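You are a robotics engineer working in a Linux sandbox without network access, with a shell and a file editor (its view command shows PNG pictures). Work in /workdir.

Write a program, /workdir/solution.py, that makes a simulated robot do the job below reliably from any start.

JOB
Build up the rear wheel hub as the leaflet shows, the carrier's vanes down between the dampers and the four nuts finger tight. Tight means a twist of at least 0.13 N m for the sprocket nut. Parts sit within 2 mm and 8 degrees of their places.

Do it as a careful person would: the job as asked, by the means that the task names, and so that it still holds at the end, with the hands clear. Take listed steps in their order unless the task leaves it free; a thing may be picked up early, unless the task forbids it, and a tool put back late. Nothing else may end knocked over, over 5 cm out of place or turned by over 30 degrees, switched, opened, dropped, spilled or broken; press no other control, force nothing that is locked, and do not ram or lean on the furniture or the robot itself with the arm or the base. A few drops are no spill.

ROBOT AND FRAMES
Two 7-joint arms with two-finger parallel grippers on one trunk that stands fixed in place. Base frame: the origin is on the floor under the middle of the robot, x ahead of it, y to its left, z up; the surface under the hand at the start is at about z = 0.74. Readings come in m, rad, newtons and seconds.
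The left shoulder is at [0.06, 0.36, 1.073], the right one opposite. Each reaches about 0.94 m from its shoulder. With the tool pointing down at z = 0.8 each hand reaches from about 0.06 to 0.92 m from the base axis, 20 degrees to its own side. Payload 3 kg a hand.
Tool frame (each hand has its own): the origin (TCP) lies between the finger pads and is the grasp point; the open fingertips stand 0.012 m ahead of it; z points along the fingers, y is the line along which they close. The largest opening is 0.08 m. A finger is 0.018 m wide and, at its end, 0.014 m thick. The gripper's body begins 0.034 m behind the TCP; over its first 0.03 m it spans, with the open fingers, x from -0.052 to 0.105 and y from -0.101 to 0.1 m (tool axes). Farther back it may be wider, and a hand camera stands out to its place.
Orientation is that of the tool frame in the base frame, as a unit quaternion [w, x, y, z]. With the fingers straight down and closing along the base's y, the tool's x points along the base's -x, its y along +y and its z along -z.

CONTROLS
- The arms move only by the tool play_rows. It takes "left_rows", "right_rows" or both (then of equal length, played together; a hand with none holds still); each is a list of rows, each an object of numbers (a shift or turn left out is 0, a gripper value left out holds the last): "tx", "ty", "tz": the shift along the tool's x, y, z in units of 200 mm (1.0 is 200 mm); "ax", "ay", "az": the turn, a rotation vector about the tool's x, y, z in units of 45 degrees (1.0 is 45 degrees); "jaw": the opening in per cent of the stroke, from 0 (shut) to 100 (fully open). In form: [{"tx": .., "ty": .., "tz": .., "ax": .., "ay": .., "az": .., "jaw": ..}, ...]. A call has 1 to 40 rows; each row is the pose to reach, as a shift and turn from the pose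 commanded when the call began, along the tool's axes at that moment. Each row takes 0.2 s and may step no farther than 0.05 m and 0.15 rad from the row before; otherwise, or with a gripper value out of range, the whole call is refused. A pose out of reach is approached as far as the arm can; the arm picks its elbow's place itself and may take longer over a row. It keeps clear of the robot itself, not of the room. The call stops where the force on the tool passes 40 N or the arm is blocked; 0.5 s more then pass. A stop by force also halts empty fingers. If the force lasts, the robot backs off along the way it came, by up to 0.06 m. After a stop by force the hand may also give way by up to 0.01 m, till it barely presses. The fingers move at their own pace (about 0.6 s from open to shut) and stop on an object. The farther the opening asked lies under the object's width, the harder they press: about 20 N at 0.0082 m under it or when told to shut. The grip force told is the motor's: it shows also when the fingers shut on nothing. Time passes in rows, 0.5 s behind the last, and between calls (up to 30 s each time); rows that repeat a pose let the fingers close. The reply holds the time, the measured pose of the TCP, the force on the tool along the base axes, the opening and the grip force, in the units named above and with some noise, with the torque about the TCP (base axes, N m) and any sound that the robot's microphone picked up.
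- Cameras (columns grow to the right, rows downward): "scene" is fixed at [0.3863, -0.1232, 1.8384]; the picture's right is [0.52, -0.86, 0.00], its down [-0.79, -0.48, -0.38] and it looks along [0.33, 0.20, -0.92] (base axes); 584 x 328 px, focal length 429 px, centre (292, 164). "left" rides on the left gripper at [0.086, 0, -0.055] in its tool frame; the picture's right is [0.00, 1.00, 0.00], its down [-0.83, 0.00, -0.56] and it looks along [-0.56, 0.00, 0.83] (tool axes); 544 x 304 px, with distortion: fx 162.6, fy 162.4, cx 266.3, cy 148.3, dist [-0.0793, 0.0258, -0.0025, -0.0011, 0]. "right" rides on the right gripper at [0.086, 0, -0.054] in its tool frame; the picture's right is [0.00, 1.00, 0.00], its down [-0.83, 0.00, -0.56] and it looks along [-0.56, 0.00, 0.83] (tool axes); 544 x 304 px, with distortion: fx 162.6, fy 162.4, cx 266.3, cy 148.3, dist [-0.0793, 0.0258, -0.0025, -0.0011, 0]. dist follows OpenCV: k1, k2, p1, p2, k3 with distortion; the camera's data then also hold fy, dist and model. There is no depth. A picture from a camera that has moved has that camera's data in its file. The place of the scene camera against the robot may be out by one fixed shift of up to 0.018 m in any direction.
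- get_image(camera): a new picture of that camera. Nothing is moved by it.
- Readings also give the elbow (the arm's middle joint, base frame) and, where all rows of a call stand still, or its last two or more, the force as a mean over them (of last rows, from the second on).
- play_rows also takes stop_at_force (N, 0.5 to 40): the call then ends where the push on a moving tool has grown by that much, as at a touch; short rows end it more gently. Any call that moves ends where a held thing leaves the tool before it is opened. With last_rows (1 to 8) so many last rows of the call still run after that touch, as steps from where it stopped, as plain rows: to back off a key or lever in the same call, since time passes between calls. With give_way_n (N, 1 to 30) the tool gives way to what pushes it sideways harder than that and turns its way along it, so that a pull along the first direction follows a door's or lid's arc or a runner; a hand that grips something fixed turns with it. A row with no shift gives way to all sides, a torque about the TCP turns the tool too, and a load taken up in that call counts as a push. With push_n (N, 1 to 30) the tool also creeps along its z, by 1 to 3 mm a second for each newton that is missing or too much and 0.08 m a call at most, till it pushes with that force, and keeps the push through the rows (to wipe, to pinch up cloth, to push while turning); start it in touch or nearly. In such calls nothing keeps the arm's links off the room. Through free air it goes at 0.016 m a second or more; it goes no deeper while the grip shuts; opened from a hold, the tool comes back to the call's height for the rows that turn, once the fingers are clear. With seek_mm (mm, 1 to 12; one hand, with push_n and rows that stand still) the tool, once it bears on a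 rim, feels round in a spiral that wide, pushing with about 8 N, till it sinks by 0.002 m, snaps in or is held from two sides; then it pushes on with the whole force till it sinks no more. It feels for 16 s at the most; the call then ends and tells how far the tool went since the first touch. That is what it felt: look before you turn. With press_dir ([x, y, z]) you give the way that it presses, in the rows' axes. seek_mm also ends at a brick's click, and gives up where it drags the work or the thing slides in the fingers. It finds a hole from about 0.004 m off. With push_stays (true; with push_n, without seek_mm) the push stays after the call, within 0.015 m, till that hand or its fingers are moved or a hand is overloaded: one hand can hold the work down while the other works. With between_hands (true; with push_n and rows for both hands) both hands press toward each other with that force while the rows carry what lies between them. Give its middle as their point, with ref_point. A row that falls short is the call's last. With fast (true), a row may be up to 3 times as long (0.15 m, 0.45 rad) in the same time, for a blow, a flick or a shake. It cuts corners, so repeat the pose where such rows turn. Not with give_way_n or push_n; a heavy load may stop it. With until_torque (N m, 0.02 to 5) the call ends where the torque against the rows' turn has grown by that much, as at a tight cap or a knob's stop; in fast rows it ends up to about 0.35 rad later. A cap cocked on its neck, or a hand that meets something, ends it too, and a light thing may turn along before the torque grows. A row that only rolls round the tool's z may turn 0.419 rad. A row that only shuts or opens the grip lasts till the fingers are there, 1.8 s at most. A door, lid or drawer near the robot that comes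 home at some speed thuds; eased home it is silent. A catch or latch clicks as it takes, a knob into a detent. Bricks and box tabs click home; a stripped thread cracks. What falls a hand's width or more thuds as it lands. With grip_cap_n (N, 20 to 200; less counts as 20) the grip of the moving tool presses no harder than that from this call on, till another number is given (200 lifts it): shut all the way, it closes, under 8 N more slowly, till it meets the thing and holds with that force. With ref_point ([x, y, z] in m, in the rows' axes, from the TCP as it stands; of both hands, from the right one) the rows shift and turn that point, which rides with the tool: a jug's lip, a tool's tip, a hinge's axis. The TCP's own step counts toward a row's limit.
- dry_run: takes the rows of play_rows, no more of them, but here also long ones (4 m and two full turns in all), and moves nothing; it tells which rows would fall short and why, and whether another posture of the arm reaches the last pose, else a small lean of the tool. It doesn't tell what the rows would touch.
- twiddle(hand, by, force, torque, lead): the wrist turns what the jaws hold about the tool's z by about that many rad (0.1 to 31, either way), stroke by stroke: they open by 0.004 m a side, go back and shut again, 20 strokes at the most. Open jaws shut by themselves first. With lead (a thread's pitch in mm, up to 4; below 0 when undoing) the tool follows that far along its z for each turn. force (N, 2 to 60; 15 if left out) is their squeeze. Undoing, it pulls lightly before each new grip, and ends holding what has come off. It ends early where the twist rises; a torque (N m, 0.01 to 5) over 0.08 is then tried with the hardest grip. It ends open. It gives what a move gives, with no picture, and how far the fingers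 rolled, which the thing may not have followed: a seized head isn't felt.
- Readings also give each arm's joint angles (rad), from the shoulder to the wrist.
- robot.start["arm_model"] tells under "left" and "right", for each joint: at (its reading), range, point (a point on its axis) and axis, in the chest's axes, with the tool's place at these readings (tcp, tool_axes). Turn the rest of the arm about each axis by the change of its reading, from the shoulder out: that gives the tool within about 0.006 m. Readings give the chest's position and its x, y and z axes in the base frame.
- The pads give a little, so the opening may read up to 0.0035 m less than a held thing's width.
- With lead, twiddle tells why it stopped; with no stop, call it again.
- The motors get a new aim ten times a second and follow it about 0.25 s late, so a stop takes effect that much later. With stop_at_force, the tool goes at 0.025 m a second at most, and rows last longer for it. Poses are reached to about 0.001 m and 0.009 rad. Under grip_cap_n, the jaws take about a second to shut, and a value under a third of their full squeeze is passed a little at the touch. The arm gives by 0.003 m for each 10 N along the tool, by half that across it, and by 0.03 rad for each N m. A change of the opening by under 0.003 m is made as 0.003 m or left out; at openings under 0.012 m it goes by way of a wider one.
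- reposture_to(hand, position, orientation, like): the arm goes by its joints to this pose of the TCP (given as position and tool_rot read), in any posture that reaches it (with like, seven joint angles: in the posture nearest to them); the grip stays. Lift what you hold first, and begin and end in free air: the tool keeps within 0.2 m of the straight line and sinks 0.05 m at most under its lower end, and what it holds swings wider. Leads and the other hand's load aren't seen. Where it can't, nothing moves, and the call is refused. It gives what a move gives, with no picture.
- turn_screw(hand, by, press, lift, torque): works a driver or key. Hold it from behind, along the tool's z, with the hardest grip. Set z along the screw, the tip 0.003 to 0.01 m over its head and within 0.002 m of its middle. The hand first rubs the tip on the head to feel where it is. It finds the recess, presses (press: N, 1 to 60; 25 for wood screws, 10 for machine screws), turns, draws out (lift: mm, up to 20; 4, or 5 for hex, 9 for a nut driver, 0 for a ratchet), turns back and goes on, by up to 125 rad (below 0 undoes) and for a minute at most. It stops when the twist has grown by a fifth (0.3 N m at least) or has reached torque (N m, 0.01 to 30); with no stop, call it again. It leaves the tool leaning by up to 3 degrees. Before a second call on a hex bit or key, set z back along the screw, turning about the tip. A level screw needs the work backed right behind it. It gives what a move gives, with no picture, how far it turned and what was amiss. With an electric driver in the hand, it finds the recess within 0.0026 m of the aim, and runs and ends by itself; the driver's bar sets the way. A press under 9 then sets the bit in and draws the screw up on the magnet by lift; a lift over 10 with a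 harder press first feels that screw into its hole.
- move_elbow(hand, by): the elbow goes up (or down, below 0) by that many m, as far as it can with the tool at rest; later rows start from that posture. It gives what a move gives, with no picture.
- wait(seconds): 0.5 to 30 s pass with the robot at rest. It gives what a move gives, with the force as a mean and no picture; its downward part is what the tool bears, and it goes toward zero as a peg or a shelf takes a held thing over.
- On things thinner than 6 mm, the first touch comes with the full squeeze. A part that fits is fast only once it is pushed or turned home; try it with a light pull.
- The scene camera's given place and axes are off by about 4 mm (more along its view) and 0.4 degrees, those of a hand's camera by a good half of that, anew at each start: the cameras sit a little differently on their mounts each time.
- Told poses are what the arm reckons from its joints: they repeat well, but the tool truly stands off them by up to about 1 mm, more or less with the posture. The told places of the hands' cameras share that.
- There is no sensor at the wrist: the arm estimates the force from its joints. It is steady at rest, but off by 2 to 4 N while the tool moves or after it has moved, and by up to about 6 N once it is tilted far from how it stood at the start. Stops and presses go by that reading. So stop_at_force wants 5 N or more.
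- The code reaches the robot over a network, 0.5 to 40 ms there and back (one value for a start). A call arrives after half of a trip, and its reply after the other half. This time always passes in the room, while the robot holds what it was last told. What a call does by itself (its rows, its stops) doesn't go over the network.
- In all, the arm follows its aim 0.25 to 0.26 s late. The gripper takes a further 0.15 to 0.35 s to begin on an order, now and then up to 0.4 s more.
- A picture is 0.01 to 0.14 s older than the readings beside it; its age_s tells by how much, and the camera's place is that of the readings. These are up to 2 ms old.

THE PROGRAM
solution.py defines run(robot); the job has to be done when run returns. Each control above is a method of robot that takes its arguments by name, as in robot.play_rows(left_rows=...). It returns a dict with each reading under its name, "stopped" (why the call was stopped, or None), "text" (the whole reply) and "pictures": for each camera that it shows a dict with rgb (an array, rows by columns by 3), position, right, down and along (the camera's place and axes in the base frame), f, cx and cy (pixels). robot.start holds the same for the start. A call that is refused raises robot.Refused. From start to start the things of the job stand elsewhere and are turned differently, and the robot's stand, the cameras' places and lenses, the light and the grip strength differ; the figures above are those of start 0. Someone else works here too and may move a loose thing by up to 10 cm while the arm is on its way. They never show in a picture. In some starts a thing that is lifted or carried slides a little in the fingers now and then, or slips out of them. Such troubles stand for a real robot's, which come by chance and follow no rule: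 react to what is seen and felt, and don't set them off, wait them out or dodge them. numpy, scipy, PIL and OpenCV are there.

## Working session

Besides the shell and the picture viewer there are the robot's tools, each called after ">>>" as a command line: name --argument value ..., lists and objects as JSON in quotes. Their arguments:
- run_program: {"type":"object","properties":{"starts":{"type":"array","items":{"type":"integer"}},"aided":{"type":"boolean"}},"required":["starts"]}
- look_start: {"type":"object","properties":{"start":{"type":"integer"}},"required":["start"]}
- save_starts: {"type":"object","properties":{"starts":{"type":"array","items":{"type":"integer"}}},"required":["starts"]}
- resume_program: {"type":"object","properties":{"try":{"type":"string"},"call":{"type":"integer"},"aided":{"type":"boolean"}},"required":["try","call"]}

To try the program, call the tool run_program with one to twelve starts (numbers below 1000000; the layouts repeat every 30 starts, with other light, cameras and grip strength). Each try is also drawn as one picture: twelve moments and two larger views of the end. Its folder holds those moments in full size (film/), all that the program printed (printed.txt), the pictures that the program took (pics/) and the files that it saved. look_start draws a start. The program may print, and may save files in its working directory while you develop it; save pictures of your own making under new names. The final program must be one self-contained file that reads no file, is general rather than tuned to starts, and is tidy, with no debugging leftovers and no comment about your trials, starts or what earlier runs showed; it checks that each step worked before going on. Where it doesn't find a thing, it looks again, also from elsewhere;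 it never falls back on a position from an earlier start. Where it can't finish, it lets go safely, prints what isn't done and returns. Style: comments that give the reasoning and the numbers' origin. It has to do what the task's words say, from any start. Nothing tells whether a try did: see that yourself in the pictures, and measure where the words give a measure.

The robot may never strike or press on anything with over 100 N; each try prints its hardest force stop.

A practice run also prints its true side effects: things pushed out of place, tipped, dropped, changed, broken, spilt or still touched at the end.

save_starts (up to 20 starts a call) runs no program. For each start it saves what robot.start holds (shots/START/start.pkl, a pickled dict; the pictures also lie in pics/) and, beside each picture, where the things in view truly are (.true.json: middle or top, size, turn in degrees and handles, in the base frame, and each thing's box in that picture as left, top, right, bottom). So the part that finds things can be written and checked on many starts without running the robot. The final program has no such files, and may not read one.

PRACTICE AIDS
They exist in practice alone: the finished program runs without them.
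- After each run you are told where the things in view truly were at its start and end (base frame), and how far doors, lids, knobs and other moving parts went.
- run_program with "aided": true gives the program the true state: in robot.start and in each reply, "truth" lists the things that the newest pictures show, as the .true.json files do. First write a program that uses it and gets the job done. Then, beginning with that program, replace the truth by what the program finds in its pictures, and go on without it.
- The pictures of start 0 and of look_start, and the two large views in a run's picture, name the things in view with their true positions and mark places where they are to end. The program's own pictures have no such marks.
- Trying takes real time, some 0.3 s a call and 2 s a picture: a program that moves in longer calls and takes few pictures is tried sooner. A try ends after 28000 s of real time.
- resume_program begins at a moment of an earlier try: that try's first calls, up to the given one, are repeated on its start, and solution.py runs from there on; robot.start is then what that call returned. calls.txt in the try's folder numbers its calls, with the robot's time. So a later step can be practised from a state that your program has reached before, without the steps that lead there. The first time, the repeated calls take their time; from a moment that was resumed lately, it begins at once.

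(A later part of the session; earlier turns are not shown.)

```bash
cd /workdir && cat src/30_vision.py
```

```text
# ---------------------------------------------------------------- pictures

BENCH = 550, 960    # from the table's front edge to the foot of the leaflet, which shows the parts too
HAND_ROWS = 18      # the last rows of a hand camera's picture show the hand's own body
EDGE_FULL = 12.0    # grey levels per pixel from which an edge counts in full
EDGE_FAINT = 3.0    # ... and under which it is taken for grain


class View:
    """One picture of a hand camera, with the camera's pose and the solids that the hand puts in the way."""

    def __init__(self, picture, pose, blinds):
        self.pose, self.blinds = pose, blinds
        self.lens = picture['f'], picture['fy'], picture['cx'], picture['cy']
        self.distortion = picture['dist']
        self.image = cv2.GaussianBlur(picture['rgb'].astype(np.float32), (0, 0), 0.5)

    def seen_from(self, frame):
        """The same picture, with everything told in another frame."""
        view = copy.copy(self)
        view.pose, view.blinds = inverse(frame) @ self.pose, [carry_solid(inverse(frame), solid) for solid in self.blinds]
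        return view

    def project(self, points):
        local = (points - self.pose[:3, 3]) @ self.pose[:3, :3]
        depth = np.maximum(local[..., 2], 1e-3)
        x, y = local[..., 0] / depth, local[..., 1] / depth
        k1, k2, p1, p2, k3 = self.distortion
        r2 = np.minimum(x * x + y * y, 6)   # the polynomial folds back beyond the picture's corners
        gain = 1 + r2 * (k1 + r2 * (k2 + r2 * k3))
        fx, fy, cx, cy = self.lens
        return np.stack([cx + fx * (x * gain + 2 * p1 * x * y + p2 * (r2 + 2 * x * x)),
                         cy + fy * (y * gain + p1 * (r2 + 2 * y * y) + 2 * p2 * x * y)], -1)

    def shows(self, pixels):
        height, width = self.image.shape[:2]
        return ((pixels > 3) & (pixels < (width - 4, height - HAND_ROWS))).all(-1)

    def sample(self, pixels, tone=None):
        """Colours (or the one tone) at a 2-d array of pixels."""
        pixels = np.clip(pixels, -9, 9999).astype(np.float32)
        colours = cv2.remap(self.image, pixels[..., 0], pixels[..., 1], cv2.INTER_CUBIC, borderMode=cv2.BORDER_REPLICATE)
        return colours if tone is None else colours @ np.float32(tone)[:, None]

    def hidden(self, points, solids):
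        """Which points have a solid between them and the camera. Solids are shrunk so as not to hide their own edges."""
        out = np.zeros(len(points), bool)
        sight = self.pose[:3, 3] - points
        for solid in [*solids, *self.blinds]:
            rate = sight @ solid[:, :3].T
            at = (solid[:, 3] - 0.4 - points @ solid[:, :3].T) / np.where(rate == 0, 1e-9, rate)
            out |= np.where(rate < 0, at, 0).max(1).clip(0) < np.where(rate >= 0, at, 1).min(1).clip(max=1)
        return out

    def edges_of(self, shape, pose, others=()):
        """Points of the shape's visible edges, and there the picture's direction into the part."""
        edges = carry_edges(pose, shape.edges)
        sight = self.pose[:3, 3] - edges[:, :3]
        left, right = (sight * edges[:, 6:9]).sum(1), (sight * edges[:, 9:]).sum(1)
        keep = (left * right <= 0) & self.shows(self.project(edges[:, :3]))
        keep[keep] = ~self.hidden(edges[keep, :3], [*shape.solids_at(pose), *others])
        points = edges[keep, :3]
        along = unit(self.project(points + 0.1 * edges[keep, 3:6]) - self.project(points))
        return points, np.sign(left[keep, None]) * along[:, ::-1] * (1, -1)

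    def slope(self, profiles, tone):
        """Edge strength along profiles of colours that were sampled half a pixel apart."""
        rise = profiles[:, 2:] - profiles[:, :-2]
        return np.linalg.norm(rise, axis=-1) / math.sqrt(3) if tone is None else rise[..., 0]

    def nearest_edges(self, points, inward, tone, reach):
        """For each point, how many pixels inward the picture has an edge, how strong it is, and whether it runs the right way."""
        steps = np.arange(-int(2 * reach) - 2, int(2 * reach) + 3) / 2
        pixels = self.project(points)[:, None] + steps[:, None] * inward[:, None]
        along = 0.7 * inward[:, None, ::-1] * (1, -1)
        profiles = np.stack([self.sample(pixels + k * along, tone) for k in (-1, 0, 1)])
        slope = self.slope(profiles.mean(0), tone)
        before, here, after, steps = slope[:, :-2], slope[:, 1:-1], slope[:, 2:], steps[2:-2]
        merit = ((here >= before) & (here > after)) * np.sqrt(here.clip(0)) * np.exp(-0.8 * (steps / reach) ** 2)
        best = np.arange(len(points)), merit.argmax(1)
        bend = np.minimum(before[best] - 2 * here[best] + after[best], -1e-6)
        between = np.clip(0.25 * (before[best] - after[best]) / bend, -0.25, 0.25)
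        lengthwise = np.sqrt((((profiles[2] - profiles[0])[:, 2:-2][best] / 1.4) ** 2).mean(-1))
        return steps[best[1]] + between, here[best] * (merit[best] > 0), lengthwise < 0.45 * here[best]


def edge_equations(view, shape, pose, others, reach):
    """Weighted equations 'motion of the points x gradient = offset found' for one view of a shape."""
    points, inward = view.edges_of(shape, pose, others)
    if not len(points):
        return points, points, np.zeros(0), np.zeros(0, bool)
    offset, strength, straight = view.nearest_edges(points, inward, shape.tone, reach)
    pixels = view.project(points)
    gradient = np.stack([((view.project(points + 0.1 * axis) - pixels) * inward).sum(1) * 10 for axis in np.eye(3)], 1)
    clear = strength > EDGE_FAINT
    weight = np.sqrt(clear * np.minimum(strength / EDGE_FULL, 1) / (1 + (offset / (0.25 + 0.2 * reach)) ** 2))
    weight /= 0.7       # pixels; neighbouring points err together, so each counts for less than its own scatter
    return points, gradient * weight[:, None], offset * weight, clear & straight & (abs(offset) < 0.7)


def motion_rows(points, gradient, about):
    return np.hstack([gradient, np.radians(np.cross(points - about, gradient))])


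def refine(shape, pose, views, slack, others=(), expected=None, reaches=(3, 2.5, 2, 2, 1.5, 1.5, 1.2, 1.2)):
    """Fits the shape's edges to the pictures. Returns the pose and the share of its edges that were found.

    slack: how far the pose may plausibly lie from the expected one (x, y, z, and about x, y, z).
    """
    expected = pose if expected is None else expected
    stiffness = np.diag(1 / np.array(slack, float) ** 2)
    for reach in reaches:
        normal, pull, found = stiffness.copy(), stiffness @ difference(expected, pose), []
        for view in views:
            points, gradient, offset, hits = edge_equations(view, shape, pose, others, reach)
            rows = motion_rows(points, gradient, pose[:3, 3])
            normal += rows.T @ rows
            pull += rows.T @ offset
            found.append(hits)
        pose = nudged(pose, np.linalg.solve(normal, pull))
    found = np.concatenate(found)
    return pose, found.sum() / max(len(found), 20)


def search(shape, poses, views, span, others=()):
    """The best of these poses, each also shifted in the level by up to span."""
    distance = min(np.linalg.norm(view.pose[:3, 3] - poses[0][:3, 3]) for view in views)
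    pitch = max(1.3 * distance / views[0].lens[0], span / 25)      # a little over a pixel
    steps = np.arange(-int(span / pitch), int(span / pitch) + 1) * pitch
    shifts = np.array([(x, y, 0) for x in steps for y in steps])
    best, best_score = poses[0], -1.0
    for pose in poses:
        score, count = np.zeros(len(shifts)), 0
        for view in views:
            points, inward = view.edges_of(shape, pose, others)
            every = 1 + len(points) // 200
            points, inward = points[::every], inward[::every]
            if len(points):
                pixels = view.project(points + shifts[:, None])
                sides = [view.sample(pixels + k * inward, shape.tone).reshape(pixels[..., 0].size, -1) for k in (-0.7, 0, 0.7)]
                slope = view.slope(np.stack(sides, 1), shape.tone).reshape(pixels.shape[:2])
                score += np.tanh(slope / (2 * EDGE_FULL)).sum(1)
                count += len(points)
        score /= max(count, 20)
        if score.max() > best_score:
            best, best_score = shift(*shifts[score.argmax()]) @ pose, score.max()
    return best


def turned(shape, pose, steps=None):
    """The pose, turned by so many steps either way (or all round); a step moves the part's rim by a few pixels."""
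    step = min(15.0, 200 / shape.radius)
    angles = np.arange(0, shape.period, step) - shape.period / 2 if steps is None else step * np.arange(-steps, steps + 1)
    return [pose @ turn(z=angle) for angle in angles] if shape.period else [pose]


def match(shape, poses, views, span, slack, others=()):
    """The best fit of a part that lies about like one of these poses, and the share of its edges that were found."""
    return refine(shape, search(shape, poses, views, span, others), views, slack, others)


def identify(shape, *how):
    """That fit, or None if the pictures don't show such a part."""
    pose, share = match(shape, *how)
    return pose if share >= shape.sure else None


def sightings(shape, view, top, pitch=1.25):
    """Places where the picture may show the part with its top at this height, the likeliest first.

    The picture is laid flat at the height of the part's mark, where the mark is the same circles everywhere.
    """
    mark = shape.mark
    xs, ys = np.arange(BENCH[0] - 70, BENCH[1] + 70, pitch), view.pose[1, 3] + np.arange(-330, 330, pitch)
    grid = np.stack(np.meshgrid(xs, ys, top - mark.level, indexing='ij'), -1)[:, :, 0]
    pixels = view.project(grid)
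    shown = view.shows(pixels) & ~view.hidden(grid.reshape(-1, 3), ()).reshape(grid.shape[:2])
    along_x, along_y = np.gradient(view.sample(pixels, mark.tone), axis=(0, 1))
    slope = along_x + 1j * along_y
    # Squaring a slope drops its sign; on metal only its direction counts, from 4 grey levels on.
    power = 2 if mark.tone is None else 1
    field = shown * (slope ** power).mean(-1) / ((abs(slope) ** 2).mean(-1) + 16 if power == 2 else 20)
    half = int((max(map(abs, mark.radii)) + 3 * mark.blur) / pitch)
    steps = np.arange(-half, half + 1) * pitch
    at = steps[:, None] + 1j * steps
    kernel = sum(np.exp(-0.5 * ((abs(at) - abs(r)) / mark.blur) ** 2) * (-np.sign(r) * np.exp(1j * np.angle(at))) ** power / abs(r)
                 for r in mark.radii)
    kernel /= abs(kernel).sum()
    score = sum(cv2.filter2D(np.float32(part(field)), -1, np.float32(part(kernel)), borderType=cv2.BORDER_CONSTANT)
                for part in (np.real, np.imag))
    peaks = (score == cv2.dilate(score, np.ones((13, 13)))) & (score > 0.1) & (grid[..., 0] > BENCH[0]) & (grid[..., 0] < BENCH[1])
    return grid[peaks][np.argsort(-score[peaks])] + mark.level * UP


def has_hue(shape, pose, view):
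    rings = [np.c_[circle(radius), np.zeros(32)] for radius in (2.0, 0.8 * shape.radius, 2 * shape.radius)]
    return shape.hue is None or shape.hue(*np.median(view.sample(view.project(carry(pose, rings))), axis=1).clip(1))


def find(shape, view, top, count, allowed, yaw=0.0, others=()):
    """Up to count such parts in the picture, at the places that are allowed, as (pose, share of edges found)."""
    found = []
    for position in [p for p in sightings(shape, view, top) if allowed(p)][:2 * count + 3]:
        if len(found) < count and all(math.dist(position[:2], pose[:2, 3]) > shape.radius for pose, _ in found):
            span = 3 + min(shape.radius, 24) / 4
            pose, share = match(shape, turned(shape, upright(position, yaw)), [view], span, (5, 5, 2, 0.3, 0.3, 10), others)
            if share >= shape.mark.sure and has_hue(shape, pose, view):
                found.append((levelled(pose), share))
    return found
```

```bash
cd /workdir && cat src/40_arm.py src/50_grasp.py
```

```text
# ---------------------------------------------------------------- arms

DOWN = np.diag([-1.0, 1.0, -1.0, 1.0])      # fingers down, closing along y, camera on the robot's side
TIP = 12.0          # the fingertips stand this far ahead of the TCP
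STROKE = 80.0
TABLE = 740.0       # as the task tells it; each arm then feels for it


def tool_at(position, yaw, tilt=0.0):
    """A tool pose. The tilt is about the closing line and swings the fingers away from the camera's side."""
    return upright(position, yaw) @ turn(y=-tilt) @ DOWN


def tool_yaw(pose):
    return math.degrees(math.atan2(-pose[0, 1], pose[1, 1]))


class Arm:
    """One arm with its gripper and its camera."""

    def __init__(self, robot, side):
        self.robot, self.side = robot, side
        self.sign = 1 if side == 'left' else -1
        self.shoulder = np.array([60.0, 360.0 * self.sign, 1073.0])
        self.read(robot.start)
        self.aim, self.aim_doubt = self.tool.copy(), 1.0
        self.told_mount = inverse(self.tool) @ self.camera_pose(robot.start['pictures'][side])
        self.mount = self.told_mount.copy()
        self.table = TABLE      # the table's height as this arm reckons it
        self.parked = False

    def read(self, reply):
        value = lambda name: np.array(reply[f'{self.side}_{name}'], float)
        self.tool = shift(*1000 * value('position'))
        self.tool[:3, :3] = Rotation.from_quat(np.roll(value('tool_rot'), -1)).as_matrix()
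        self.force, self.opening = value('force'), 1000 * float(value('opening'))
        self.joints = np.degrees(value('joint angles'))
        self.reply = reply

    @staticmethod
    def camera_pose(picture):
        pose = shift(*1000 * np.array(picture['position']))
        axes = np.column_stack([picture['right'], picture['down'], picture['along']])
        pose[:3, :3] = Rotation.from_matrix(axes).as_matrix()
        return pose

    def look(self):
        picture = self.robot.get_image(camera=self.side)['pictures'][self.side]
        tool = self.camera_pose(picture) @ inverse(self.told_mount)     # its axes are told more finely than the tool's
        tool[:3, 3] = self.tool[:3, 3]
        half = self.opening / 2
        fingers = [block(box(-11, 11, half - 2, half + 30), -40, TIP + 1), block(box(-11, 11, -half - 30, 2 - half), -40, TIP + 1)]
        view = View(picture, tool @ self.mount, [carry_solid(tool, finger) for finger in fingers])
        view.tool = tool
        return view

    def bearing_to(self, position):
        return math.degrees(math.atan2(position[1] - self.shoulder[1], position[0] - self.shoulder[0]))

    def roll(self, pose):
        """How far the last joint would be from the middle of its range (which spans 164 degrees either way)."""
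        return wrapped(tool_yaw(pose) - self.bearing_to(pose[:3, 3]) + 45 * self.sign)

    def stretch(self, pose):
        """Distance from shoulder to wrist, which lies 207 behind the TCP and 88 to the side. The arm is straight at 719."""
        arm = pose[:3, 3] - 207 * pose[:3, 2] - self.shoulder
        along = arm @ pose[:3, 2]
        return math.hypot(along, math.sqrt(arm @ arm - along ** 2) - 88)

    def within_reach(self, pose, stretch=700):
        """The pose, drawn toward the shoulder if it lies too far out."""
        while self.stretch(pose) > stretch:
            pose = shift(*-2 * heading(self.bearing_to(pose[:3, 3]))) @ pose
        return pose

    def play(self, poses, jaw=None, **options):
        """One call through these poses. Returns why it was stopped, or None."""
        rows = []
        for pose in poses:
            step = inverse(self.aim) @ pose
            row = dict(zip(('tx', 'ty', 'tz', 'ax', 'ay', 'az'), map(float, [*step[:3, 3] / 200, *rotation_vector(step) / 45])))
            rows.append(row if jaw is None else {**row, 'jaw': float(np.clip(100 * jaw / STROKE, 0, 100))})
        self.read(self.robot.play_rows(**{self.side + '_rows': rows}, **options))
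        self.aim_doubt += (0.003 * np.linalg.norm(poses[-1][:3, 3] - self.aim[:3, 3])) ** 2 + 0.01
        self.aim = poses[-1].copy()
        if self.reply['stopped'] or 'push_n' in options or 'give_way_n' in options:
            self.lose_aim()
        return self.reply['stopped']

    def lose_aim(self):
        """After a stop or a press the commanded pose lies off the measured one by what the arm gives."""
        along = self.tool[:3, 2]
        self.aim, self.aim_doubt = shift(*0.5 * along * max(0.0, -self.force @ along)) @ self.tool, 2.0

    def correct_aim(self):
        """Rows count from the commanded pose, which isn't told. In free air the tool stands within
        about 0.5 of it, so the reading corrects the running estimate."""
        miss = difference(self.tool, self.aim)
        gain = 1.0 if np.linalg.norm(miss[:3]) > 5 else self.aim_doubt / (self.aim_doubt + 0.25)
        self.aim, self.aim_doubt = nudged(self.aim, gain * miss), self.aim_doubt * (1 - gain)

    def path(self, start, target, pace):
        """Poses on the straight way to the target, with the wrist turning the way round that its range allows."""
        first, last = tool_yaw(start), tool_yaw(target)
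        spin = wrapped(last - first)
        if abs(spin) > 20:
            whole = self.roll(target) - self.roll(start) + self.bearing_to(target[:3, 3]) - self.bearing_to(start[:3, 3])
            spin += 360 * round((whole - spin) / 360)
        leaning = turn(z=-first) @ start
        swing = rotation_vector(turn(z=-last) @ target @ inverse(leaning))
        way = target[:3, 3] - start[:3, 3]
        count = max(1, math.ceil(np.linalg.norm(way) / pace), math.ceil(math.hypot(spin, *swing) / 8))
        poses = []
        for share in np.arange(1, count + 1) / count:
            poses.append(turn(z=first + share * spin) @ turn(*share * swing) @ leaning)
            poses[-1][:3, 3] = start[:3, 3] + share * way
        # A leaning hand swings its wrist outward as it turns.
        farthest = max(708, self.stretch(start), self.stretch(target)) + 1
        return [self.within_reach(pose, farthest) for pose in poses]

    def go(self, *targets, pace=32.0, rest=1, jaw=None, free=True, **options):
        """Moves through the targets, at pace mm a row. free: nothing is touched at the end."""
        poses = [self.aim]
        for target in targets:
            poses += self.path(poses[-1], target, pace)
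        poses = poses[1:] + [poses[-1]] * rest
        while poses:
            count = 1      # a rotation vector tells turns of under 180 degrees only
            while count < min(40, len(poses)) and np.linalg.norm(rotation_vector(inverse(self.aim) @ poses[count])) < 165:
                count += 1
            stopped = self.play(poses[:count], jaw, **options)
            if stopped:
                return stopped
            poses = poses[count:]
        if free and rest:
            self.correct_aim()
        return None

    def home_in(self, target, within=0.3, tries=5):
        """The joints move in steps of about a millimetre at the tool, so it takes some tries to stand right on a pose."""
        for _ in range(tries):
            miss = difference(target, self.tool)
            if np.linalg.norm(miss[:2]) < within and abs(miss[2]) < 1 and np.linalg.norm(miss[3:]) < 0.5:
                return
            self.go(nudged(self.aim, miss), rest=0)

    def rise(self, height, **options):
        return self.go(shift(z=height) @ self.aim, **options)

    def set_jaw(self, opening, **options):
        return self.play([self.aim], opening, **options)

    def press(self, force, seconds, **options):
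        """Creeps along the fingers till the tool pushes with this force."""
        return self.play([self.aim] * round(seconds / 0.2), push_n=force, **options)


def fit_mount(arm, views, hub):
    """Finds how the camera truly sits on the hand, from views of the hub all round.

    Each view alone puts the hub somewhere else; the mount is what makes them agree.
    Returns the hub's pose, or None if it isn't there in all of them.
    """
    normal = np.diag(1 / np.array([20, 20, 20, 1, 1, 10, 2, 2, 2, 0.3, 0.3, 0.3]) ** 2)
    pull = np.zeros(12)
    for view in views:
        poses = [shift(z=z) @ pose for z in range(-12, 13, 4) for pose in turned(HUB, hub, 1)]
        seen = identify(HUB, poses, [view], 12, (10, 10, 10, 0.5, 0.5, 10))
        if seen is None:
            return None
        points, gradient, offset, _ = edge_equations(view, HUB, seen, (), 1.2)
        part = motion_rows(points, gradient, seen[:3, 3])
        camera = -motion_rows(points, gradient, view.pose[:3, 3]) @ np.kron(np.eye(2), view.tool[:3, :3])
        rows = np.hstack([part, camera])
        normal += rows.T @ rows
        pull += rows.T @ (offset + part @ difference(seen, hub))
    step = np.linalg.solve(normal, pull)
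    arm.mount = nudged(arm.mount, step[6:])
    for view in views:
        view.pose = view.tool @ arm.mount
    return nudged(hub, step[:6])


# ---------------------------------------------------------------- grips

@dataclass(eq=False)
class Handling:
    """How a part is held and put in its seat. Heights count from where it is when seated."""
    grips: list         # (position, yaw) of the tool on the part, and the opening that this grip reads
    wide: float         # the opening with which the fingers go round it
    entry: float        # under this height it may meet the axle, a stud or its neighbours
    release: float      # it is let go here, where it is well guided and the hand is still clear
    probe: tuple        # the opening with which the fingertips then feel it, and how far over its top
    tilt: float = 35.0  # how far the hand may lean while it seats it
    spare: float = 3.5  # the grip still holds when the fingertips come to rest this much higher

    def grasps(self, tilt):
        """Poses of the tool on the part, each with its opening."""
        return [(tool_at(position, yaw, lean), width) for position, yaw, width in self.grips for lean in np.arange(-tilt, tilt + 1, 5)]


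def all_round(height, width, step=15, start=0):
    return [((0, 0, height), yaw, width) for yaw in range(start, 360, step)]


HANDLING = {
    # The palm would meet the axle before the bearing is down, and the fingertips can't reach it there.
    BEARING: Handling(all_round(3, 34.3), 48, 68, 18, None, spare=6.5),
    # One pad lies on a slanting side and the other on the wide end's corner, so the wedge can't squirt out.
    # The grip by its ends is of no use next to the axle, but serves to move it aside.
    DAMPER: Handling([((6.9, -2.9 * side, 6), 22.5 * side + flip, 34.3) for side in (1, -1) for flip in (0, 180)]
                     + all_round(6, 27, 180, 90), 48, 24.5, 9, (0, 0), tilt=15),
    # These two are taken by the boss and through the windows, between the studs.
    CARRIER: Handling(all_round(15, 38.6, 90, 45), 58, 68.5, 0, (20, 20), tilt=10),
    SPROCKET: Handling(all_round(3, 59.7, 90, 45), 78, 44.5, 3, (48, 0), tilt=15),
    WASHER: Handling(all_round(7, 21.1), 38, 15, 5.8, (14, 0), tilt=25),
    # A nut is screwed on by the wrist, so it has to sit square in the hand. It goes 3 onto the stud's plain tip.
    NUT: Handling(all_round(3.5, 16.5, 60), 33, 12.5, 9.2, (12.5, 0), tilt=0),
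    COLLAR: Handling(all_round(3, 25.3), 40, 23.5, 10, (18, 0), spare=6.5),
}


def hand_outline(opening):
    """Points on the fingers, the palm and the camera, in the tool's frame."""
    fingers = [(x, side * (opening / 2 + y), z) for x in (-9, 0, 9) for side in (1, -1)
               for y, z in ((0, TIP), (14, TIP), (19, -12), (26, -34))]
    palm = [(x, y, z) for x, z in ((-32, -60), (-22, -34), (0, -34), (22, -34), (32, -60)) for y in range(-100, 101, 10)]
    bulge = [(x, y, -45) for x in (-42, -52) for y in range(-30, 31, 10)]
    camera = [(x, y, -33 if x < 70 else -40) for x in range(35, 106, 10) for y in range(-24, 25, 8)]
    return np.array(fingers + palm + bulge + camera, float)


def clearance(tool, opening, posts, table):
    """The least room between the hand and upright cylinders (x, y, radius, top), the trays' rims or the leaflet."""
    points = carry(tool, hand_outline(opening))
    posts = np.array(posts, float).reshape(-1, 4)
    beside = np.linalg.norm(points[:, None, :2] - posts[:, :2], axis=-1) - posts[:, 2]
    from_posts = np.maximum(beside, points[:, 2:] - posts[:, 3]).min(initial=math.inf)
    from_rims = points[24:, 2].min() - (table + 17)     # the fingertips feel their own way past a rim
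    from_leaflet = (BENCH[1] + 10 + 0.2 * (points[:, 2] - table) - points[:, 0]).min()      # it leans back
    return min(from_posts, from_rims, from_leaflet)


def strain(arm, tool, opening, posts):
    """How awkward a pose of the hand is; infinite where it can't be had."""
    if abs(arm.roll(tool)) > 150 or arm.stretch(tool) > 712:
        return math.inf
    room = clearance(tool, opening, posts, arm.table)
    if room < 0:
        return math.inf
    askew = abs(wrapped(tool_yaw(tool) - arm.bearing_to(tool[:3, 3])))
    return askew / 90 + lean_of(tool @ DOWN) / 5 + max(0.0, arm.stretch(tool) - 695) / 3 + max(0.0, 8 - room)


def alike(shape, pose):
    """All poses in which the part would sit in the same way."""
    return [pose @ turn(z=angle) for angle in np.arange(0, 360, shape.period or 15)]
```

```bash
cd /workdir && sed -n 1,290p src/60_job.py
```

```text
# ---------------------------------------------------------------- the job

# The leaflet's steps, with the seats in the hub's frame. A pocket's middle lies 44 from the axle and a stud 54.1;
# the heights are those of each part's top, added up from the parts under it.
STUDS = [turn(z=90 * k) @ shift(x=54.1) for k in range(4)]
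STEPS = [
    (BEARING, [shift(z=7.0)]),
    (DAMPER, [turn(z=side * angle) @ shift(44, 0, 8.9) for angle in (22.5, 67.5, 112.5, 157.5) for side in (1, -1)]),
    (CARRIER, [shift(z=16.5)]),
    (SPROCKET, [shift(z=22.5)]),
    (WASHER, [stud @ shift(z=25.7) for stud in STUDS]),
    (NUT, [stud @ shift(z=36.7) for stud in STUDS]),
    (COLLAR, [shift(z=50.7)]),
]
TRAVEL = HUB_HEIGHT + 120   # the TCP over the table, where even the carrier's vanes pass 20 over the axle
LOOKOUT = HUB_HEIGHT + 95   # ... and where the empty fingers do
PITCH = 1.5                 # of the studs' thread
RESTING = (5, 5, 1, 0.3, 0.3, 5)    # the slack of a fit for a part that stands level at a known height


class Setback(Exception):
    """An attempt went wrong in a way that another one may mend."""


class Stuck(Exception):
    """The job can't go on."""


@dataclass(eq=False)
class Part:
    """A loose part, as it was last seen."""
    shape: Shape
    pose: np.ndarray
    share: float            # of its edges that were found; 0 once it has been sought there in vain
    misses: int = 0         # how often the hand has gone for it
    blocked: tuple = ()     # the yaws at which the fingers met something


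@dataclass(eq=False)
class Plan:
    """How to take a part: the strain of it, the arm, the tool's pose on the part, and the opening to expect."""
    cost: float
    part: Part
    arm: Arm = None
    grasp: np.ndarray = None
    width: float = None


class Job:
    def __init__(self, robot):
        self.arms = [Arm(robot, 'left'), Arm(robot, 'right')]
        self.arm = None         # the one at work; the other waits at its side
        self.hub = None
        self.fitted = [(HUB, np.eye(4))]
        self.loose = []
        self.hints = {}         # for each kind of part, where one was last
        self.vacant = []        # free spots on the tray, where dampers stood
        self.load = None        # the part in the hand, with the place it came from
        self.held = None        # ... its pose in the tool's frame
        self.width = None       # ... and the opening with which it was taken

    # ------------------------------------------------------------ moving

    def move(self, *targets, **options):
        stopped = self.arm.go(*targets, **options)
        if stopped:
            raise Setback(stopped)

    def travel(self, target, jaw=None):
        """Straight up, across over everything, and straight down. The jaws change only on the way across."""
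        height = self.arm.table + (TRAVEL if self.load else LOOKOUT)
        if self.arm.aim[2, 3] < height - 5:
            self.move(at_least(self.arm.aim, height), rest=0)
        over = at_least(target, height)
        self.move(over, over, target, jaw=jaw)

    def park(self):
        self.travel(tool_at((600, 480 * self.arm.sign, 950), 0), STROKE)
        self.arm.parked = True

    def use(self, arm):
        for other in self.arms:
            if other is not arm and not other.parked:
                self.arm = other
                self.park()
        self.arm, arm.parked = arm, False

    def nearer_arm(self, position):
        return self.arms[0] if position[1] > 0 else self.arms[1]

    def lower(self, target, pace=3.0):
        """Goes down till it touches something. Returns how far short of the target it is."""
        for _ in range(2):      # the force reading also jumps by itself; a true touch comes again
            stopped = self.arm.go(target, pace=pace, stop_at_force=7)
            short = self.arm.tool[2, 3] - target[2, 3]
            if not stopped or short < 1.5:
                break
        return short

    def feel(self, position, yaw, opening, clear):
        """The height of what the fingertips meet, coming down from clear over this position."""
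        self.move(tool_at(position + (TIP + clear) * UP, yaw), jaw=opening, rest=3)
        self.lower(tool_at(position + (TIP - clear) * UP, yaw))
        return self.arm.tool[2, 3] - TIP

    # ------------------------------------------------------------ looking

    def lookouts(self, near):
        """Tool poses from which the bench is searched: by this place first, then all over, then with the hand turned."""
        grid = [(x, y) for x in (690, 790) for y in (-440, -270, -100, 100, 270, 440)]
        spots = [(np.clip(near[0] - 20, 620, 790), np.clip(near[1], -500, 500)), *sorted(grid, key=lambda spot: math.dist(spot, near))]
        return [(sweep, tool_at((*spot, TABLE + LOOKOUT), yaw)) for sweep, yaw in enumerate((0, 50, -50)) for spot in spots]

    def look_from(self, tool):
        if not self.load:
            self.use(self.nearer_arm(tool[:3, 3]))
        tool = self.arm.within_reach(tool)
        self.travel(at_least(tool, self.arm.table + TRAVEL) if self.load else tool, None if self.load else STROKE)
        return self.arm.look()

    def missing(self, shape):
        seats = next(seats for kind, seats in STEPS if kind is shape)
        return len(seats) - sum(kind is shape for kind, _ in self.fitted)

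    def survey(self, tool, shapes, sweep=0):
        """Notes the loose parts of these kinds that are seen from there."""
        view = self.look_from(tool)
        bulk = [carry_solid(self.hub, block(circle(HUB.radius, 16), -HUB_HEIGHT, 0))]
        for shape in sorted(shapes, key=lambda shape: -shape.radius):
            # Details of a larger part can pass for a small one. Only the sprocket has room under it.
            taken = [(self.hub, 90)] + [(part.pose, part.shape.radius + 4) for part in self.loose
                                        if part.share and shape.radius + 2 < part.shape.radius < SPROCKET.radius]
            allowed = lambda p: all(math.dist(p[:2], pose[:2, 3]) > room for pose, room in taken) and not view.hidden(p[None], bulk)[0]
            top = self.arm.table + shape.tops[sweep % len(shape.tops)]
            for pose, share in find(shape, view, top, self.missing(shape) + 1, allowed):
                known = [part for part in self.loose if part.shape is shape and apart(part.pose, pose) < max(shape.radius, 15)]
                if not known:
                    self.loose.append(Part(shape, pose, share))
                elif share > known[0].share:
                    known[0].pose, known[0].share = pose, share

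    def candidates(self, shape):
        """The likeliest loose parts of this kind. While none is likely the search goes on, and the bar is lowered."""
        promise = lambda part: part.share - 0.15 * part.misses - math.dist(part.pose[:2, 3], self.hints[shape]) / 1000
        for looks, (sweep, tool) in enumerate(self.lookouts(self.hints[shape])):
            bar = shape.mark.sure - 0.2 - 0.05 * looks
            parts = [part for part in self.loose if part.shape is shape and part.share and promise(part) > bar]
            if parts:
                return sorted(parts, key=promise)[-self.missing(shape):]
            self.survey(tool, [shape], sweep)
        raise Stuck(f'no {shape.name} is to be found')

    def face(self):
        """The uppermost large part of the hub, by which it is located, with all that hides it; and that part's seat."""
        shape, seat = [(shape, seat) for shape, seat in self.fitted if shape.large][-1]
        return replace(shape, solids=[solid for other, pose in self.fitted for solid in other.solids_at(inverse(seat) @ pose)]), seat

    def load_solids(self, view):
        return self.load.shape.solids_at(view.tool @ self.held) if self.load else []

    def see_hub(self, view):
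        """Corrects the hub's pose by a picture. Tells whether it is about where it was."""
        shape, seat = self.face()
        height = self.arm.table + HUB_HEIGHT
        poses = turned(shape, levelled(self.hub, height) @ seat, 1)
        pose = identify(shape, poses, [view], 6, (5, 5, 0.3, 0.3, 0.3, 5), self.load_solids(view))
        if pose is not None:
            self.hub = levelled(pose @ inverse(seat), height)
        return pose is not None

    def find_hub(self):
        shape, seat = self.face()
        last = upright((BENCH[1] - 200, 0, 0)) if self.hub is None else self.hub
        for _, tool in self.lookouts(last[:2, 3]):
            view = self.look_from(tool)
            top = self.arm.table + HUB_HEIGHT + seat[2, 3]
            for pose, _ in find(shape, view, top, 1, lambda p: True, yaw_of(last @ seat), self.load_solids(view)):
                self.hub = pose @ inverse(seat)
                return
        raise Stuck('the hub is not to be found')

    def check_hub(self, yaw=None):
        """Looks at the hub with the empty hand from right over it, where errors of the arm are those of the placing."""
        arm = self.arm
        for _ in range(3):
            self.use(arm)
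            position = levelled(self.hub, arm.table + LOOKOUT)[:3, 3]
            self.travel(arm.within_reach(tool_at(position, arm.bearing_to(position) if yaw is None else yaw)), STROKE)
            view = arm.look()
            if self.see_hub(view):
                return view
            self.find_hub()
        raise Stuck('the hub is not seen clearly')

    # ------------------------------------------------------------ setting up

    def calibrate(self, position, turns):
        """Learns the camera's mount from views of the hub with the hand turned by these angles."""
        arm, views = self.arm, []
        for angle in turns:
            self.travel(tool_at(position, arm.bearing_to(position) + arm.sign * angle), STROKE)
            views.append(arm.look())
        hub = fit_mount(arm, views, self.hub)
        if hub is None:
            raise Setback('the hub is not where it was')
        # An eighth of a turn swaps the tall ribs and the low ones, which a single view may confuse.
        fits = [refine(HUB, hub @ turn(z=angle), views, RESTING) for angle in (0, 45)]
        self.hub = levelled(max(fits, key=lambda fit: fit[1])[0])

    def pull_hub(self):
        """The hub stands too far out for an upright hand, so it is drawn nearer by one of its ribs.

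        At the goal its foot is still on the table, and the left hand reaches the farthest stud.
        """
        goal = np.array([638.0, np.clip(self.hub[1, 3], -108, 108)])
        if abs(goal - self.hub[:2, 3]).max() < 14:
            return True
        self.use(self.nearer_arm(self.hub[:3, 3]))
        arm = self.arm
        self.calibrate(levelled(self.hub, arm.table + LOOKOUT)[:3, 3] - 80 * heading(arm.bearing_to(self.hub[:3, 3])), (60, 0, -60))
        # The fingertips go into the pockets on both sides of the rib. The lean keeps the palm off the axle.
        grasp = upright(self.hub[:3, 3], wrapped(yaw_of(self.hub), 90)) @ tool_at((-46, 0, 0), 0, 20)
        self.travel(shift(z=30) @ grasp, 14)
        self.lower(shift(z=-12) @ grasp, 2)
        self.move(shift(z=1) @ arm.aim, free=False)     # leaning on the hub would brake it
        arm.set_jaw(0)
        if not 2 < arm.opening < 10:
            raise Setback('the fingers missed the rib')
        way = np.r_[goal - self.hub[:2, 3], 0]
        lag = 7 * unit(way)     # the arm gives by this much under the pull
        start = arm.aim
        self.move(shift(*lag) @ start, shift(*way + lag) @ start, shift(*way) @ start, pace=2.5, free=False)
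        arm.set_jaw(14)
        self.hub = shift(*way) @ self.hub
        self.find_hub()
        return False

    def gauge(self, arm):
        """Calibrates an arm's camera all round the hub, and its heights by touching the hub's rim."""
        self.use(arm)
        self.calibrate(levelled(self.hub, arm.table + LOOKOUT)[:3, 3], (90, 0, -90, -180))
        yaw = arm.bearing_to(self.hub[:3, 3])
        rim = self.hub[:3, 3] - 62 * heading(yaw)
        self.travel(tool_at(rim + 75 * UP, yaw), 0)
        felt = self.feel(rim, yaw, 0, 15)
        if abs(felt - self.hub[2, 3]) > 12:
            raise Setback('the rim is not where it was seen')
        arm.mount = shift(z=self.hub[2, 3] - felt) @ arm.mount
        arm.table, self.hub = felt - HUB_HEIGHT, levelled(self.hub, felt)
        return True

    def set_up(self):
        self.find_hub()
        start = self.hub[1, 3]
        self.persist('bring the hub within reach', self.pull_hub, self.find_hub)
        # The trays stand to either side of where the hub was.
        for arm in self.arms:
            self.persist('gauge the hub', lambda: self.gauge(arm), self.find_hub)
            for x in (690, 790):
                self.survey(tool_at((x, start + 280 * arm.sign, arm.table + LOOKOUT), 0), HANDLING)
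        for shape in HANDLING:
            self.hints[shape] = 740, start + (280 if shape in (DAMPER, WASHER, NUT) else -280)

    # ------------------------------------------------------------ taking a part

    def posts(self, but=None):
        """What stands about, as upright cylinders."""
        standing = [(shape, self.hub @ seat) for shape, seat in self.fitted]
        standing += [(part.shape, part.pose) for part in self.loose if part.share and part is not but]
        return [post for shape, pose in standing for post in shape.posts_at(pose)]

    def seating(self, arm, shape, held, seat):
        """The easiest of the ways in which a held part can sit in this seat: its strain, and the part's pose on the hub."""
        handling, axle = HANDLING[shape], self.posts()[:1] if shape is DAMPER else []

        def cost(pose):
            tool = self.hub @ pose @ shift(z=handling.release) @ inverse(held)
            # A nut is turned clockwise by half a turn from there.
            return strain(arm, tool, handling.wide, axle) + (shape is NUT) * abs(arm.roll(tool) - 90) / 10
        return min(((cost(pose), pose) for pose in alike(shape, seat)), key=lambda option: option[0])

    def parking(self, arm, part, held):
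        """The easiest way to stand a held part on a free spot: its strain, and the part's pose there."""
        shape, posts = part.shape, self.posts(but=part)
        free = [spot for spot in self.vacant if all(math.dist(spot[:2, 3], post[:2]) > post[2] + shape.radius for post in posts)]
        poses = [pose for spot in free for pose in alike(shape, spot @ shift(z=shape.tops[-1]))]
        cost = lambda pose: strain(arm, pose @ inverse(held), HANDLING[shape].wide, posts) + max(0.0, 220 - apart(pose, self.hub)) / 5
        return min(((cost(pose), pose) for pose in poses), key=lambda option: option[0], default=(math.inf, None))
```

```bash
cd /workdir && sed -n 291,564p src/60_job.py; cat exp/dev.py; cat dev/ed.py
```

```text
    def plan(self, part, tilt, goal):
        """The easiest way to take the part and put it down, of which goal(arm, held) tells the strain."""
        handling, posts, options = HANDLING[part.shape], self.posts(but=part), []
        for arm in self.arms:
            for grasp, width in handling.grasps(tilt):
                tool = part.pose @ grasp
                bad = sum(abs(wrapped(tool_yaw(tool) - yaw, 180)) < 35 for yaw in part.blocked)
                cost = strain(arm, tool, handling.wide, posts) + 20 * bad + arm.stretch(tool) / 200
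                options.append(Plan(cost, part, arm, grasp, width))
        best = Plan(math.inf, part)
        for plan in sorted(options, key=lambda plan: plan.cost)[:40]:
            if plan.cost < best.cost:
                plan.cost += goal(plan.arm, inverse(plan.grasp))[0]
                best = min(best, plan, key=lambda plan: plan.cost)
        return best

    def examine(self, part, views, span, steps):
        """Fits the part to the near pictures, on whatever it may be lying."""
        shape, eye, fits = part.shape, views[0].pose[:3, 3], []
        for top in shape.tops:
            sight = part.pose[:3, 3] - eye
            pose = upright(eye + sight * (self.arm.table + top - eye[2]) / sight[2], yaw_of(part.pose))
            fits.append(match(shape, turned(shape, pose, steps), views, span, RESTING))
        pose, share = max(fits, key=lambda fit: fit[1])
        if share < shape.sure:
            part.share = 0.0
            self.survey(self.lookouts(part.pose[:2, 3])[0][1], [shape])
            raise Setback(f'the {shape.name} is not where it was')
        part.pose = levelled(pose)

    def take(self, plan):
        part, arm, grasp = plan.part, plan.arm, plan.grasp
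        shape, handling = part.shape, HANDLING[part.shape]
        part.misses += 1
        self.use(arm)
        # From a little beyond, the camera looks down more steeply, so an error in height tells less on the place.
        tool = part.pose @ grasp
        spots = [shift(*beyond * heading(tool_yaw(tool)) + over * UP) @ tool for beyond, over in ((40, 45), (20, 60), (0, 80))]
        self.travel(next((spot for spot in spots if strain(arm, spot, STROKE, self.posts()) < plan.cost + 3), spots[-1]), STROKE)
        views = [arm.look()]
        self.examine(part, views, 12, 2)
        self.move(shift(z=25) @ part.pose @ grasp, jaw=handling.wide, rest=2)
        views.append(arm.look())
        self.examine(part, views, 3, 0)
        # A tray's rim, or the table under a flat part, lets the fingertips down less far.
        short = self.lower(part.pose @ grasp)
        if short > handling.spare:
            part.blocked += (tool_yaw(arm.tool),)
            raise Setback(f'the fingers met something by the {shape.name}')
        if short > 1.5:
            self.move(shift(z=0.5) @ arm.aim, free=False)
        arm.set_jaw(0)
        if not -3 < arm.opening - plan.width < 1.5:
            raise Setback(f'the grip on the {shape.name} is {arm.opening:.1f} wide')
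        # The fingers centre the part between them; along the pads it stays where it was.
        miss = (inverse(arm.tool) @ part.pose @ grasp)[:3, 3]
        self.loose.remove(part)
        self.hints[shape] = part.pose[:2, 3]
        self.load, self.held, self.width = part, shift(miss[0], 0, miss[2]) @ inverse(grasp), arm.opening
        self.see_load(arm.look(), lifted=False)
        self.move(shift(z=25) @ arm.aim, pace=10, rest=0)

    def put_down(self, pose):
        part, tool = self.load, pose @ inverse(self.held)
        self.travel(shift(z=15) @ tool)
        self.lower(tool)
        self.arm.set_jaw(self.arm.opening + 10)
        part.pose, self.load = pose, None
        self.loose.append(part)

    def fetch(self, shape, seat):
        """Takes a part so that it can go into the seat. One that lies too awkwardly for that is moved first."""
        parts, goal = self.candidates(shape), lambda arm, held: self.seating(arm, shape, held, seat)
        # Those next to the hub go first, since it grows into the hand's way.
        rank = lambda plan: plan.cost + 10 * plan.part.misses + min(apart(plan.part.pose, self.hub), 220) / 5
        plan = min((self.plan(part, HANDLING[shape].tilt, goal) for part in parts), key=rank)
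        if plan.cost == math.inf:
            aside = min((self.plan(part, 35, lambda arm, held: self.parking(arm, part, held)) for part in parts), key=rank)
            if aside.cost == math.inf:
                for part in parts:
                    part.misses += 3
                raise Setback(f'the {shape.name} is out of reach')
            self.take(aside)
            self.put_down(self.parking(self.arm, aside.part, self.held)[1])
            return False
        if shape.large:     # it will hide most of the hub
            self.use(plan.arm)
            self.check_hub(tool_yaw(self.hub @ goal(plan.arm, inverse(plan.grasp))[1] @ plan.grasp))
        self.take(plan)
        if shape is DAMPER:
            self.vacant.append(plan.part.pose @ shift(z=-DAMPER.tops[-1]))
        return True

    # ------------------------------------------------------------ fitting a part

    def see_load(self, view, lifted=True):
        """Corrects the part's pose in the hand by a picture.

        One picture can't tell a shift toward the camera from a drop. So the place along the pads is
        settled before the part is lifted, and what changes after that is taken for a slide downward.
        """
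        shape = self.load.shape
        if abs(self.arm.opening - self.width) > 3:
            raise Setback(f'the {shape.name} has slipped')
        frame = upright((view.tool @ self.held)[:3, 3], tool_yaw(view.tool))
        drops, level, down = (range(-2, 9), 0.05, 3) if lifted else ([0], 0.4, 0.3)
        spin = 2 if shape.large else 0.02       # the pads square a part with flat sides
        poses = [shift(z=-drop) @ inverse(frame) @ view.tool @ self.held for drop in drops]
        pose, share = match(shape, poses, [view.seen_from(frame)], 0, (level, level, down, 0.1, 0.3, spin))
        if share > 0.4:     # a dark part shows few of its edges between the dark fingers
            self.held = inverse(view.tool) @ frame @ pose

    def over(self, seat, height):
        """The tool's pose that has the part this far over its seat."""
        return self.hub @ seat @ shift(z=height) @ inverse(self.held)

    def sight(self, seat, height, travel=False):
        """Holds the part this far over its seat, and looks at both."""
        for _ in range(3):
            (self.travel if travel else self.move)(self.over(seat, height))
            view = self.arm.look()
            self.see_load(view)
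            if self.load.shape.large or self.see_hub(view):
                return
            self.find_hub()
            travel = True
        raise Setback('the hub is not seen clearly')

    def insert(self, seat):
        """Brings the part down to where it is let go."""
        arm, shape = self.arm, self.load.shape
        handling = HANDLING[shape]
        high = arm.table + TRAVEL - self.over(seat, 0)[2, 3]
        self.sight(seat, high, travel=True)
        for attempt in range(3):
            if high > handling.entry + 25 or attempt:
                self.sight(seat, handling.entry + 8)
            self.move(self.over(seat, handling.entry + 3), pace=10)
            arm.home_in(self.over(seat, handling.entry + 3), 0.4, 3)
            goal = self.over(seat, handling.release)
            # Slowly while it finds its way on, then as fast as a guarded move goes.
            first = self.over(seat, max(handling.entry - 8, handling.release))
            if self.lower(first, 2) > 1.8 and attempt:
                arm.press(12, 1.0, seek_mm=3)
            if arm.tool[2, 3] - first[2, 3] < 1.8:
                # A large part goes in unseen, so it has to be felt landing.
                beyond = 5.0 * shape.large
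                short = self.lower(shift(z=-beyond) @ goal) - beyond if first[2, 3] - goal[2, 3] > 1 else 0.0
                if beyond and short < -2.5:
                    raise Setback(f'the hub is not under the {shape.name}')
                if short < 1.8:
                    return
            self.move(shift(z=self.over(seat, handling.entry + 8)[2, 3] - arm.aim[2, 3]) @ arm.aim, pace=10)
        raise Setback(f'the {shape.name} does not go in')

    def spin(self, angle, sink=0.0):
        rows = math.ceil(abs(angle) / 23.5)     # a row may roll by 24 degrees
        stopped = self.arm.play([self.arm.aim @ shift(z=sink * k / rows) @ turn(z=angle * k / rows) for k in range(1, rows + 1)])
        if stopped:
            raise Setback(stopped)

    def screw(self, seat):
        """Runs the nut down by half turns, till it stays put and the fingers ride over its corners.

        That takes the grip (about 20 N) times the nut's side (9.8 mm): 0.2 N m, and more with friction.
        """
        arm, height, tight = self.arm, HANDLING[NUT].release, 0
        self.move(self.over(seat, height - 0.8), free=False)
        flats, grasp = arm.opening, tool_at(HANDLING[NUT].grips[0][0], tool_yaw(inverse(self.held)))
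        for stroke in range(20):
            # Read at two angles 30 degrees apart, one of which is near a corner.
            openings = []
            for angle in (150, 30) if height < 3 else (180,):
                self.spin(angle, PITCH * angle / 360)
                openings.append(arm.opening)
            tight = tight + 1 if max(openings) > flats + 1.2 else 0
            arm.set_jaw(25)
            if tight == 2:
                return
            self.spin(-180)
            arm.correct_aim()
            height = max(height - PITCH / 2, 0.0)
            self.move(self.hub @ seat @ shift(z=height) @ grasp, rest=0)
            arm.set_jaw(0)
        raise Setback('the nut does not get tight')

    def verify(self, shape, seat):
        """Feels for the part's top, which also presses it home. The bearing is out of the fingers' reach and is looked at."""
        handling, yaw = HANDLING[shape], tool_yaw(self.arm.aim)
        if handling.probe:
            opening, level = handling.probe
            top = (self.hub @ seat)[:3, 3] + level * UP
            self.move(tool_at(top + (TIP + 12) * UP, yaw), pace=10, rest=0)
            error = self.feel(top, yaw, opening, 12) - top[2]
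            if error > 2:
                self.arm.press(25, 1.0)
                error = self.feel(top, yaw, opening, 12) - top[2]
        else:
            view = self.check_hub()
            poses = [self.hub @ seat @ shift(z=z) for z in range(0, 61, 4)]
            pose = identify(shape, poses, [view], 2, (0.5, 0.5, 5, 1, 1, 1), HUB.solids_at(self.hub))
            error = -math.inf if pose is None else pose[2, 3] - poses[0][2, 3]
        if error > 2:
            raise Stuck(f'the {shape.name} stays {error:.1f} over its seat')
        if error < -2:
            raise Setback(f'the {shape.name} is not in its seat')

    def fit(self, shape, seat):
        if not self.fetch(shape, seat):
            return False
        seat = self.seating(self.arm, shape, self.held, seat)[1]
        self.insert(seat)
        self.load = None
        if shape is NUT:
            self.screw(seat)
        else:
            self.arm.set_jaw(self.width + 11)
        self.verify(shape, seat)
        self.fitted.append((shape, seat))
        return True

    # ------------------------------------------------------------ mishaps

    def let_go(self):
        """Puts what the hand holds back where it came from, and draws the hand up."""
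        arm, part = self.arm, self.load
        if part and arm.opening > self.width - 3:
            self.put_down(part.pose)
        else:
            self.load = None
            arm.set_jaw(arm.opening + 10)
        if part:
            self.hints[part.shape] = arm.tool[:2, 3]
        arm.go(at_least(arm.aim, arm.table + LOOKOUT))

    def persist(self, what, attempt, after_setback=None, tries=12):
        """Repeats the attempt till it tells that it has worked."""
        for _ in range(tries):
            try:
                if attempt():
                    return
            except Setback as why:
                print(f'Trying again to {what}: {why}')
                self.let_go()
                if after_setback:
                    after_setback()
        raise Stuck(f'could not {what}')

    def build(self):
        self.set_up()
        for shape, seats in STEPS:
            for seat in seats:
                self.persist(f'fit a {shape.name}', lambda: self.fit(shape, seat))

    def finish(self):
        if self.load:
            self.let_go()
        self.use(self.arm)
        self.park()


def run(robot):
    job = Job(robot)
    try:
        job.build()
    except (Stuck, Setback, robot.Refused) as why:
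        print('Stopped:', why)
    try:
        job.finish()
    except (Setback, robot.Refused) as why:
        print('The hands could not be cleared:', why)
    undone = [f'{job.missing(shape)} x {shape.name}' for shape, _ in STEPS if job.missing(shape)]
    print('Not fitted: ' + ', '.join(undone) if undone else 'The hub is built up and the nuts are tight.')


# ======== development helpers
import pickle, os, sys, time, traceback
LOG, FITS, TR = [], [], open('trace.txt', 'w')
COUNT = [0]
def tr(*a): print(*a, file=TR, flush=True)
_print = print
def print(*a, **k):
    _print(*a, **k)
    if 'file' not in k: _print('>>>', *a, file=TR, flush=True)
_look, _play, _refine, _run = Arm.look, Arm.play, refine, run
def fmt(T): return '%s yaw %.2f lean %s' % (np.round(T[:3, 3], 2), yaw_of(T), np.round(np.degrees(T[:2, 2]), 2))
def look(self, tag=''):
    v = _look(self)
    tag = tag or sys._getframe(1).f_code.co_name
    LOG.append(dict(tag=tag, side=self.side, pose=v.pose.copy(), tool=v.tool.copy(), blinds=v.blinds, lens=v.lens, dist=v.distortion, image=v.image.round().clip(0, 255).astype(np.uint8), opening=self.opening, truth=LAST.get('truth')))
    v.index = len(LOG) - 1
    tr(' look', v.index, tag, 'call', COUNT[0])
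    return v
def play(self, poses, jaw=None, **o):
    s = _play(self, poses, jaw, **o)
    r = self.reply
    extra = [l for l in r['text'].split('\n') if not l.startswith(('left', 'right', 'chest', 'clock', 'stopped in', 'truth'))]
    tr('  %s c%d t%.1f n%d' % (self.side[0], COUNT[0], r['clock'], len(poses)), np.round(self.tool[:3, 3], 1), 'y%.1f' % tool_yaw(self.tool), 'err', np.round(self.tool[:3, 3] - poses[-1][:3, 3], 1), 'F', self.force, 'op %.1f/%.0f' % (self.opening, r[self.side + '_grasp_force']), o or '', (s or '')[:110], extra or '')
    return s
def refine(shape, pose, views, slack, others=(), *a, **k):
    T, q = _refine(shape, pose, views, slack, others, *a, **k)
    f = sys._getframe(1); names = []
    while f and len(names) < 4: names.append(f.f_code.co_name); f = f.f_back
    idx = [getattr(v, 'index', -1) for v in views]
    FITS.append(dict(shape=shape.name, pose=T, q=q, views=idx, poses=[v.pose.copy() for v in views], who=names))
    if 'find' not in names or q >= shape.mark.sure: tr('   fit#%d' % (len(FITS) - 1), shape.name, [n for n in names if n not in ('match', 'identify')][0], idx, fmt(T), 'q %.2f' % q)
    return T, q
Arm.look, Arm.play = look, play
SHAPES = {s.name: s for s in (HUB, *HANDLING)}
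def keep(name, obj): pickle.dump(obj, open(name + '.pkl', 'wb'))
def fetch(run, name): return pickle.load(open('/workdir/runs/%s/%s.pkl' % (run, name), 'rb'))
STATES = {}
def snapshot(job):
    STATES[COUNT[0]] = dict(hub=job.hub, fitted=[(s.name, p) for s, p in job.fitted], loose=[(p.shape.name, p.pose, p.share, p.misses, p.blocked) for p in job.loose], hints={s.name: h for s, h in job.hints.items()},
        vacant=list(job.vacant), arm=job.arm.side, arms=[(inverse(a.told_mount) @ a.mount, a.table, a.parked) for a in job.arms])
def restore(job, run, call):
    s = fetch(run, 'states')[call]; COUNT[0] += call
    job.hub = s['hub']; job.fitted = [(SHAPES[n], p) for n, p in s['fitted']]; job.loose = [Part(SHAPES[n], *r) for n, *r in s['loose']]; job.hints = {SHAPES[n]: h for n, h in s['hints'].items()}
    job.arm = job.arms[s['arm'] == 'right']; job.vacant = s['vacant']
    for a, (m, t, p) in zip(job.arms, s['arms']): a.mount, a.table, a.parked = a.told_mount @ m, t, p
def wrap(name, before=None):
    f = getattr(Job, name)
    def g(self, *a, **k):
        if before: before(self, *a)
        r = f(self, *a, **k)
        if name in ('lower', 'feel'): tr('   %s -> %.2f' % (name, r if name == 'lower' else r - a[0][2]))
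        return r
    setattr(Job, name, g)
def on_fit(job, shape, seat):
    snapshot(job); tr('== fit', shape.name, np.round(seat[:3, 3]), 'call', COUNT[0], 'real %.0f' % (time.time() - T0), 'loose', ' '.join('%s%d' % (n[:3], sum(p.shape.name == n and p.share > 0 for p in job.loose)) for n in SHAPES))
wrap('fit', on_fit); wrap('lower'); wrap('feel')
LAST = {}
T0 = time.time()
class Counting:
    def __init__(self, robot): self._r = robot; self.start = robot.start; self.Refused = robot.Refused
    def __getattr__(self, name):
        f = getattr(self._r, name)
        def g(**k):
            COUNT[0] += 1; r = f(**k); LAST.clear(); LAST.update(r); return r
        return g
def run(robot):
    robot = Counting(robot)
    for side in ('left', 'right'):
        if side not in robot.start.get('pictures', {}):
            robot.start.setdefault('pictures', {})[side] = robot.get_image(camera=side)['pictures'][side]
    try:
        globals().get('body_', _run)(robot)
    except Exception:
        print(traceback.format_exc()[-900:])
    finally:
        keep('log', LOG); keep('fits', FITS); keep('states', STATES)
        print('real %.0f s, sim %.0f s, %d calls, %d looks' % (time.time() - T0, LAST.get('clock', 0), COUNT[0], len(LOG)))
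def sub(f, a, b, n=1):
    f = '/workdir/src/' + {1: '10_geom.py', 2: '20_shapes.py', 3: '30_vision.py', 4: '40_arm.py', 5: '50_grasp.py', 6: '60_job.py'}[f] if isinstance(f, int) else f
    s = open(f).read()
    assert s.count(a) >= 1, (f, a)
    open(f, 'w').write(s.replace(a, b) if n == 0 else s.replace(a, b, n))
```

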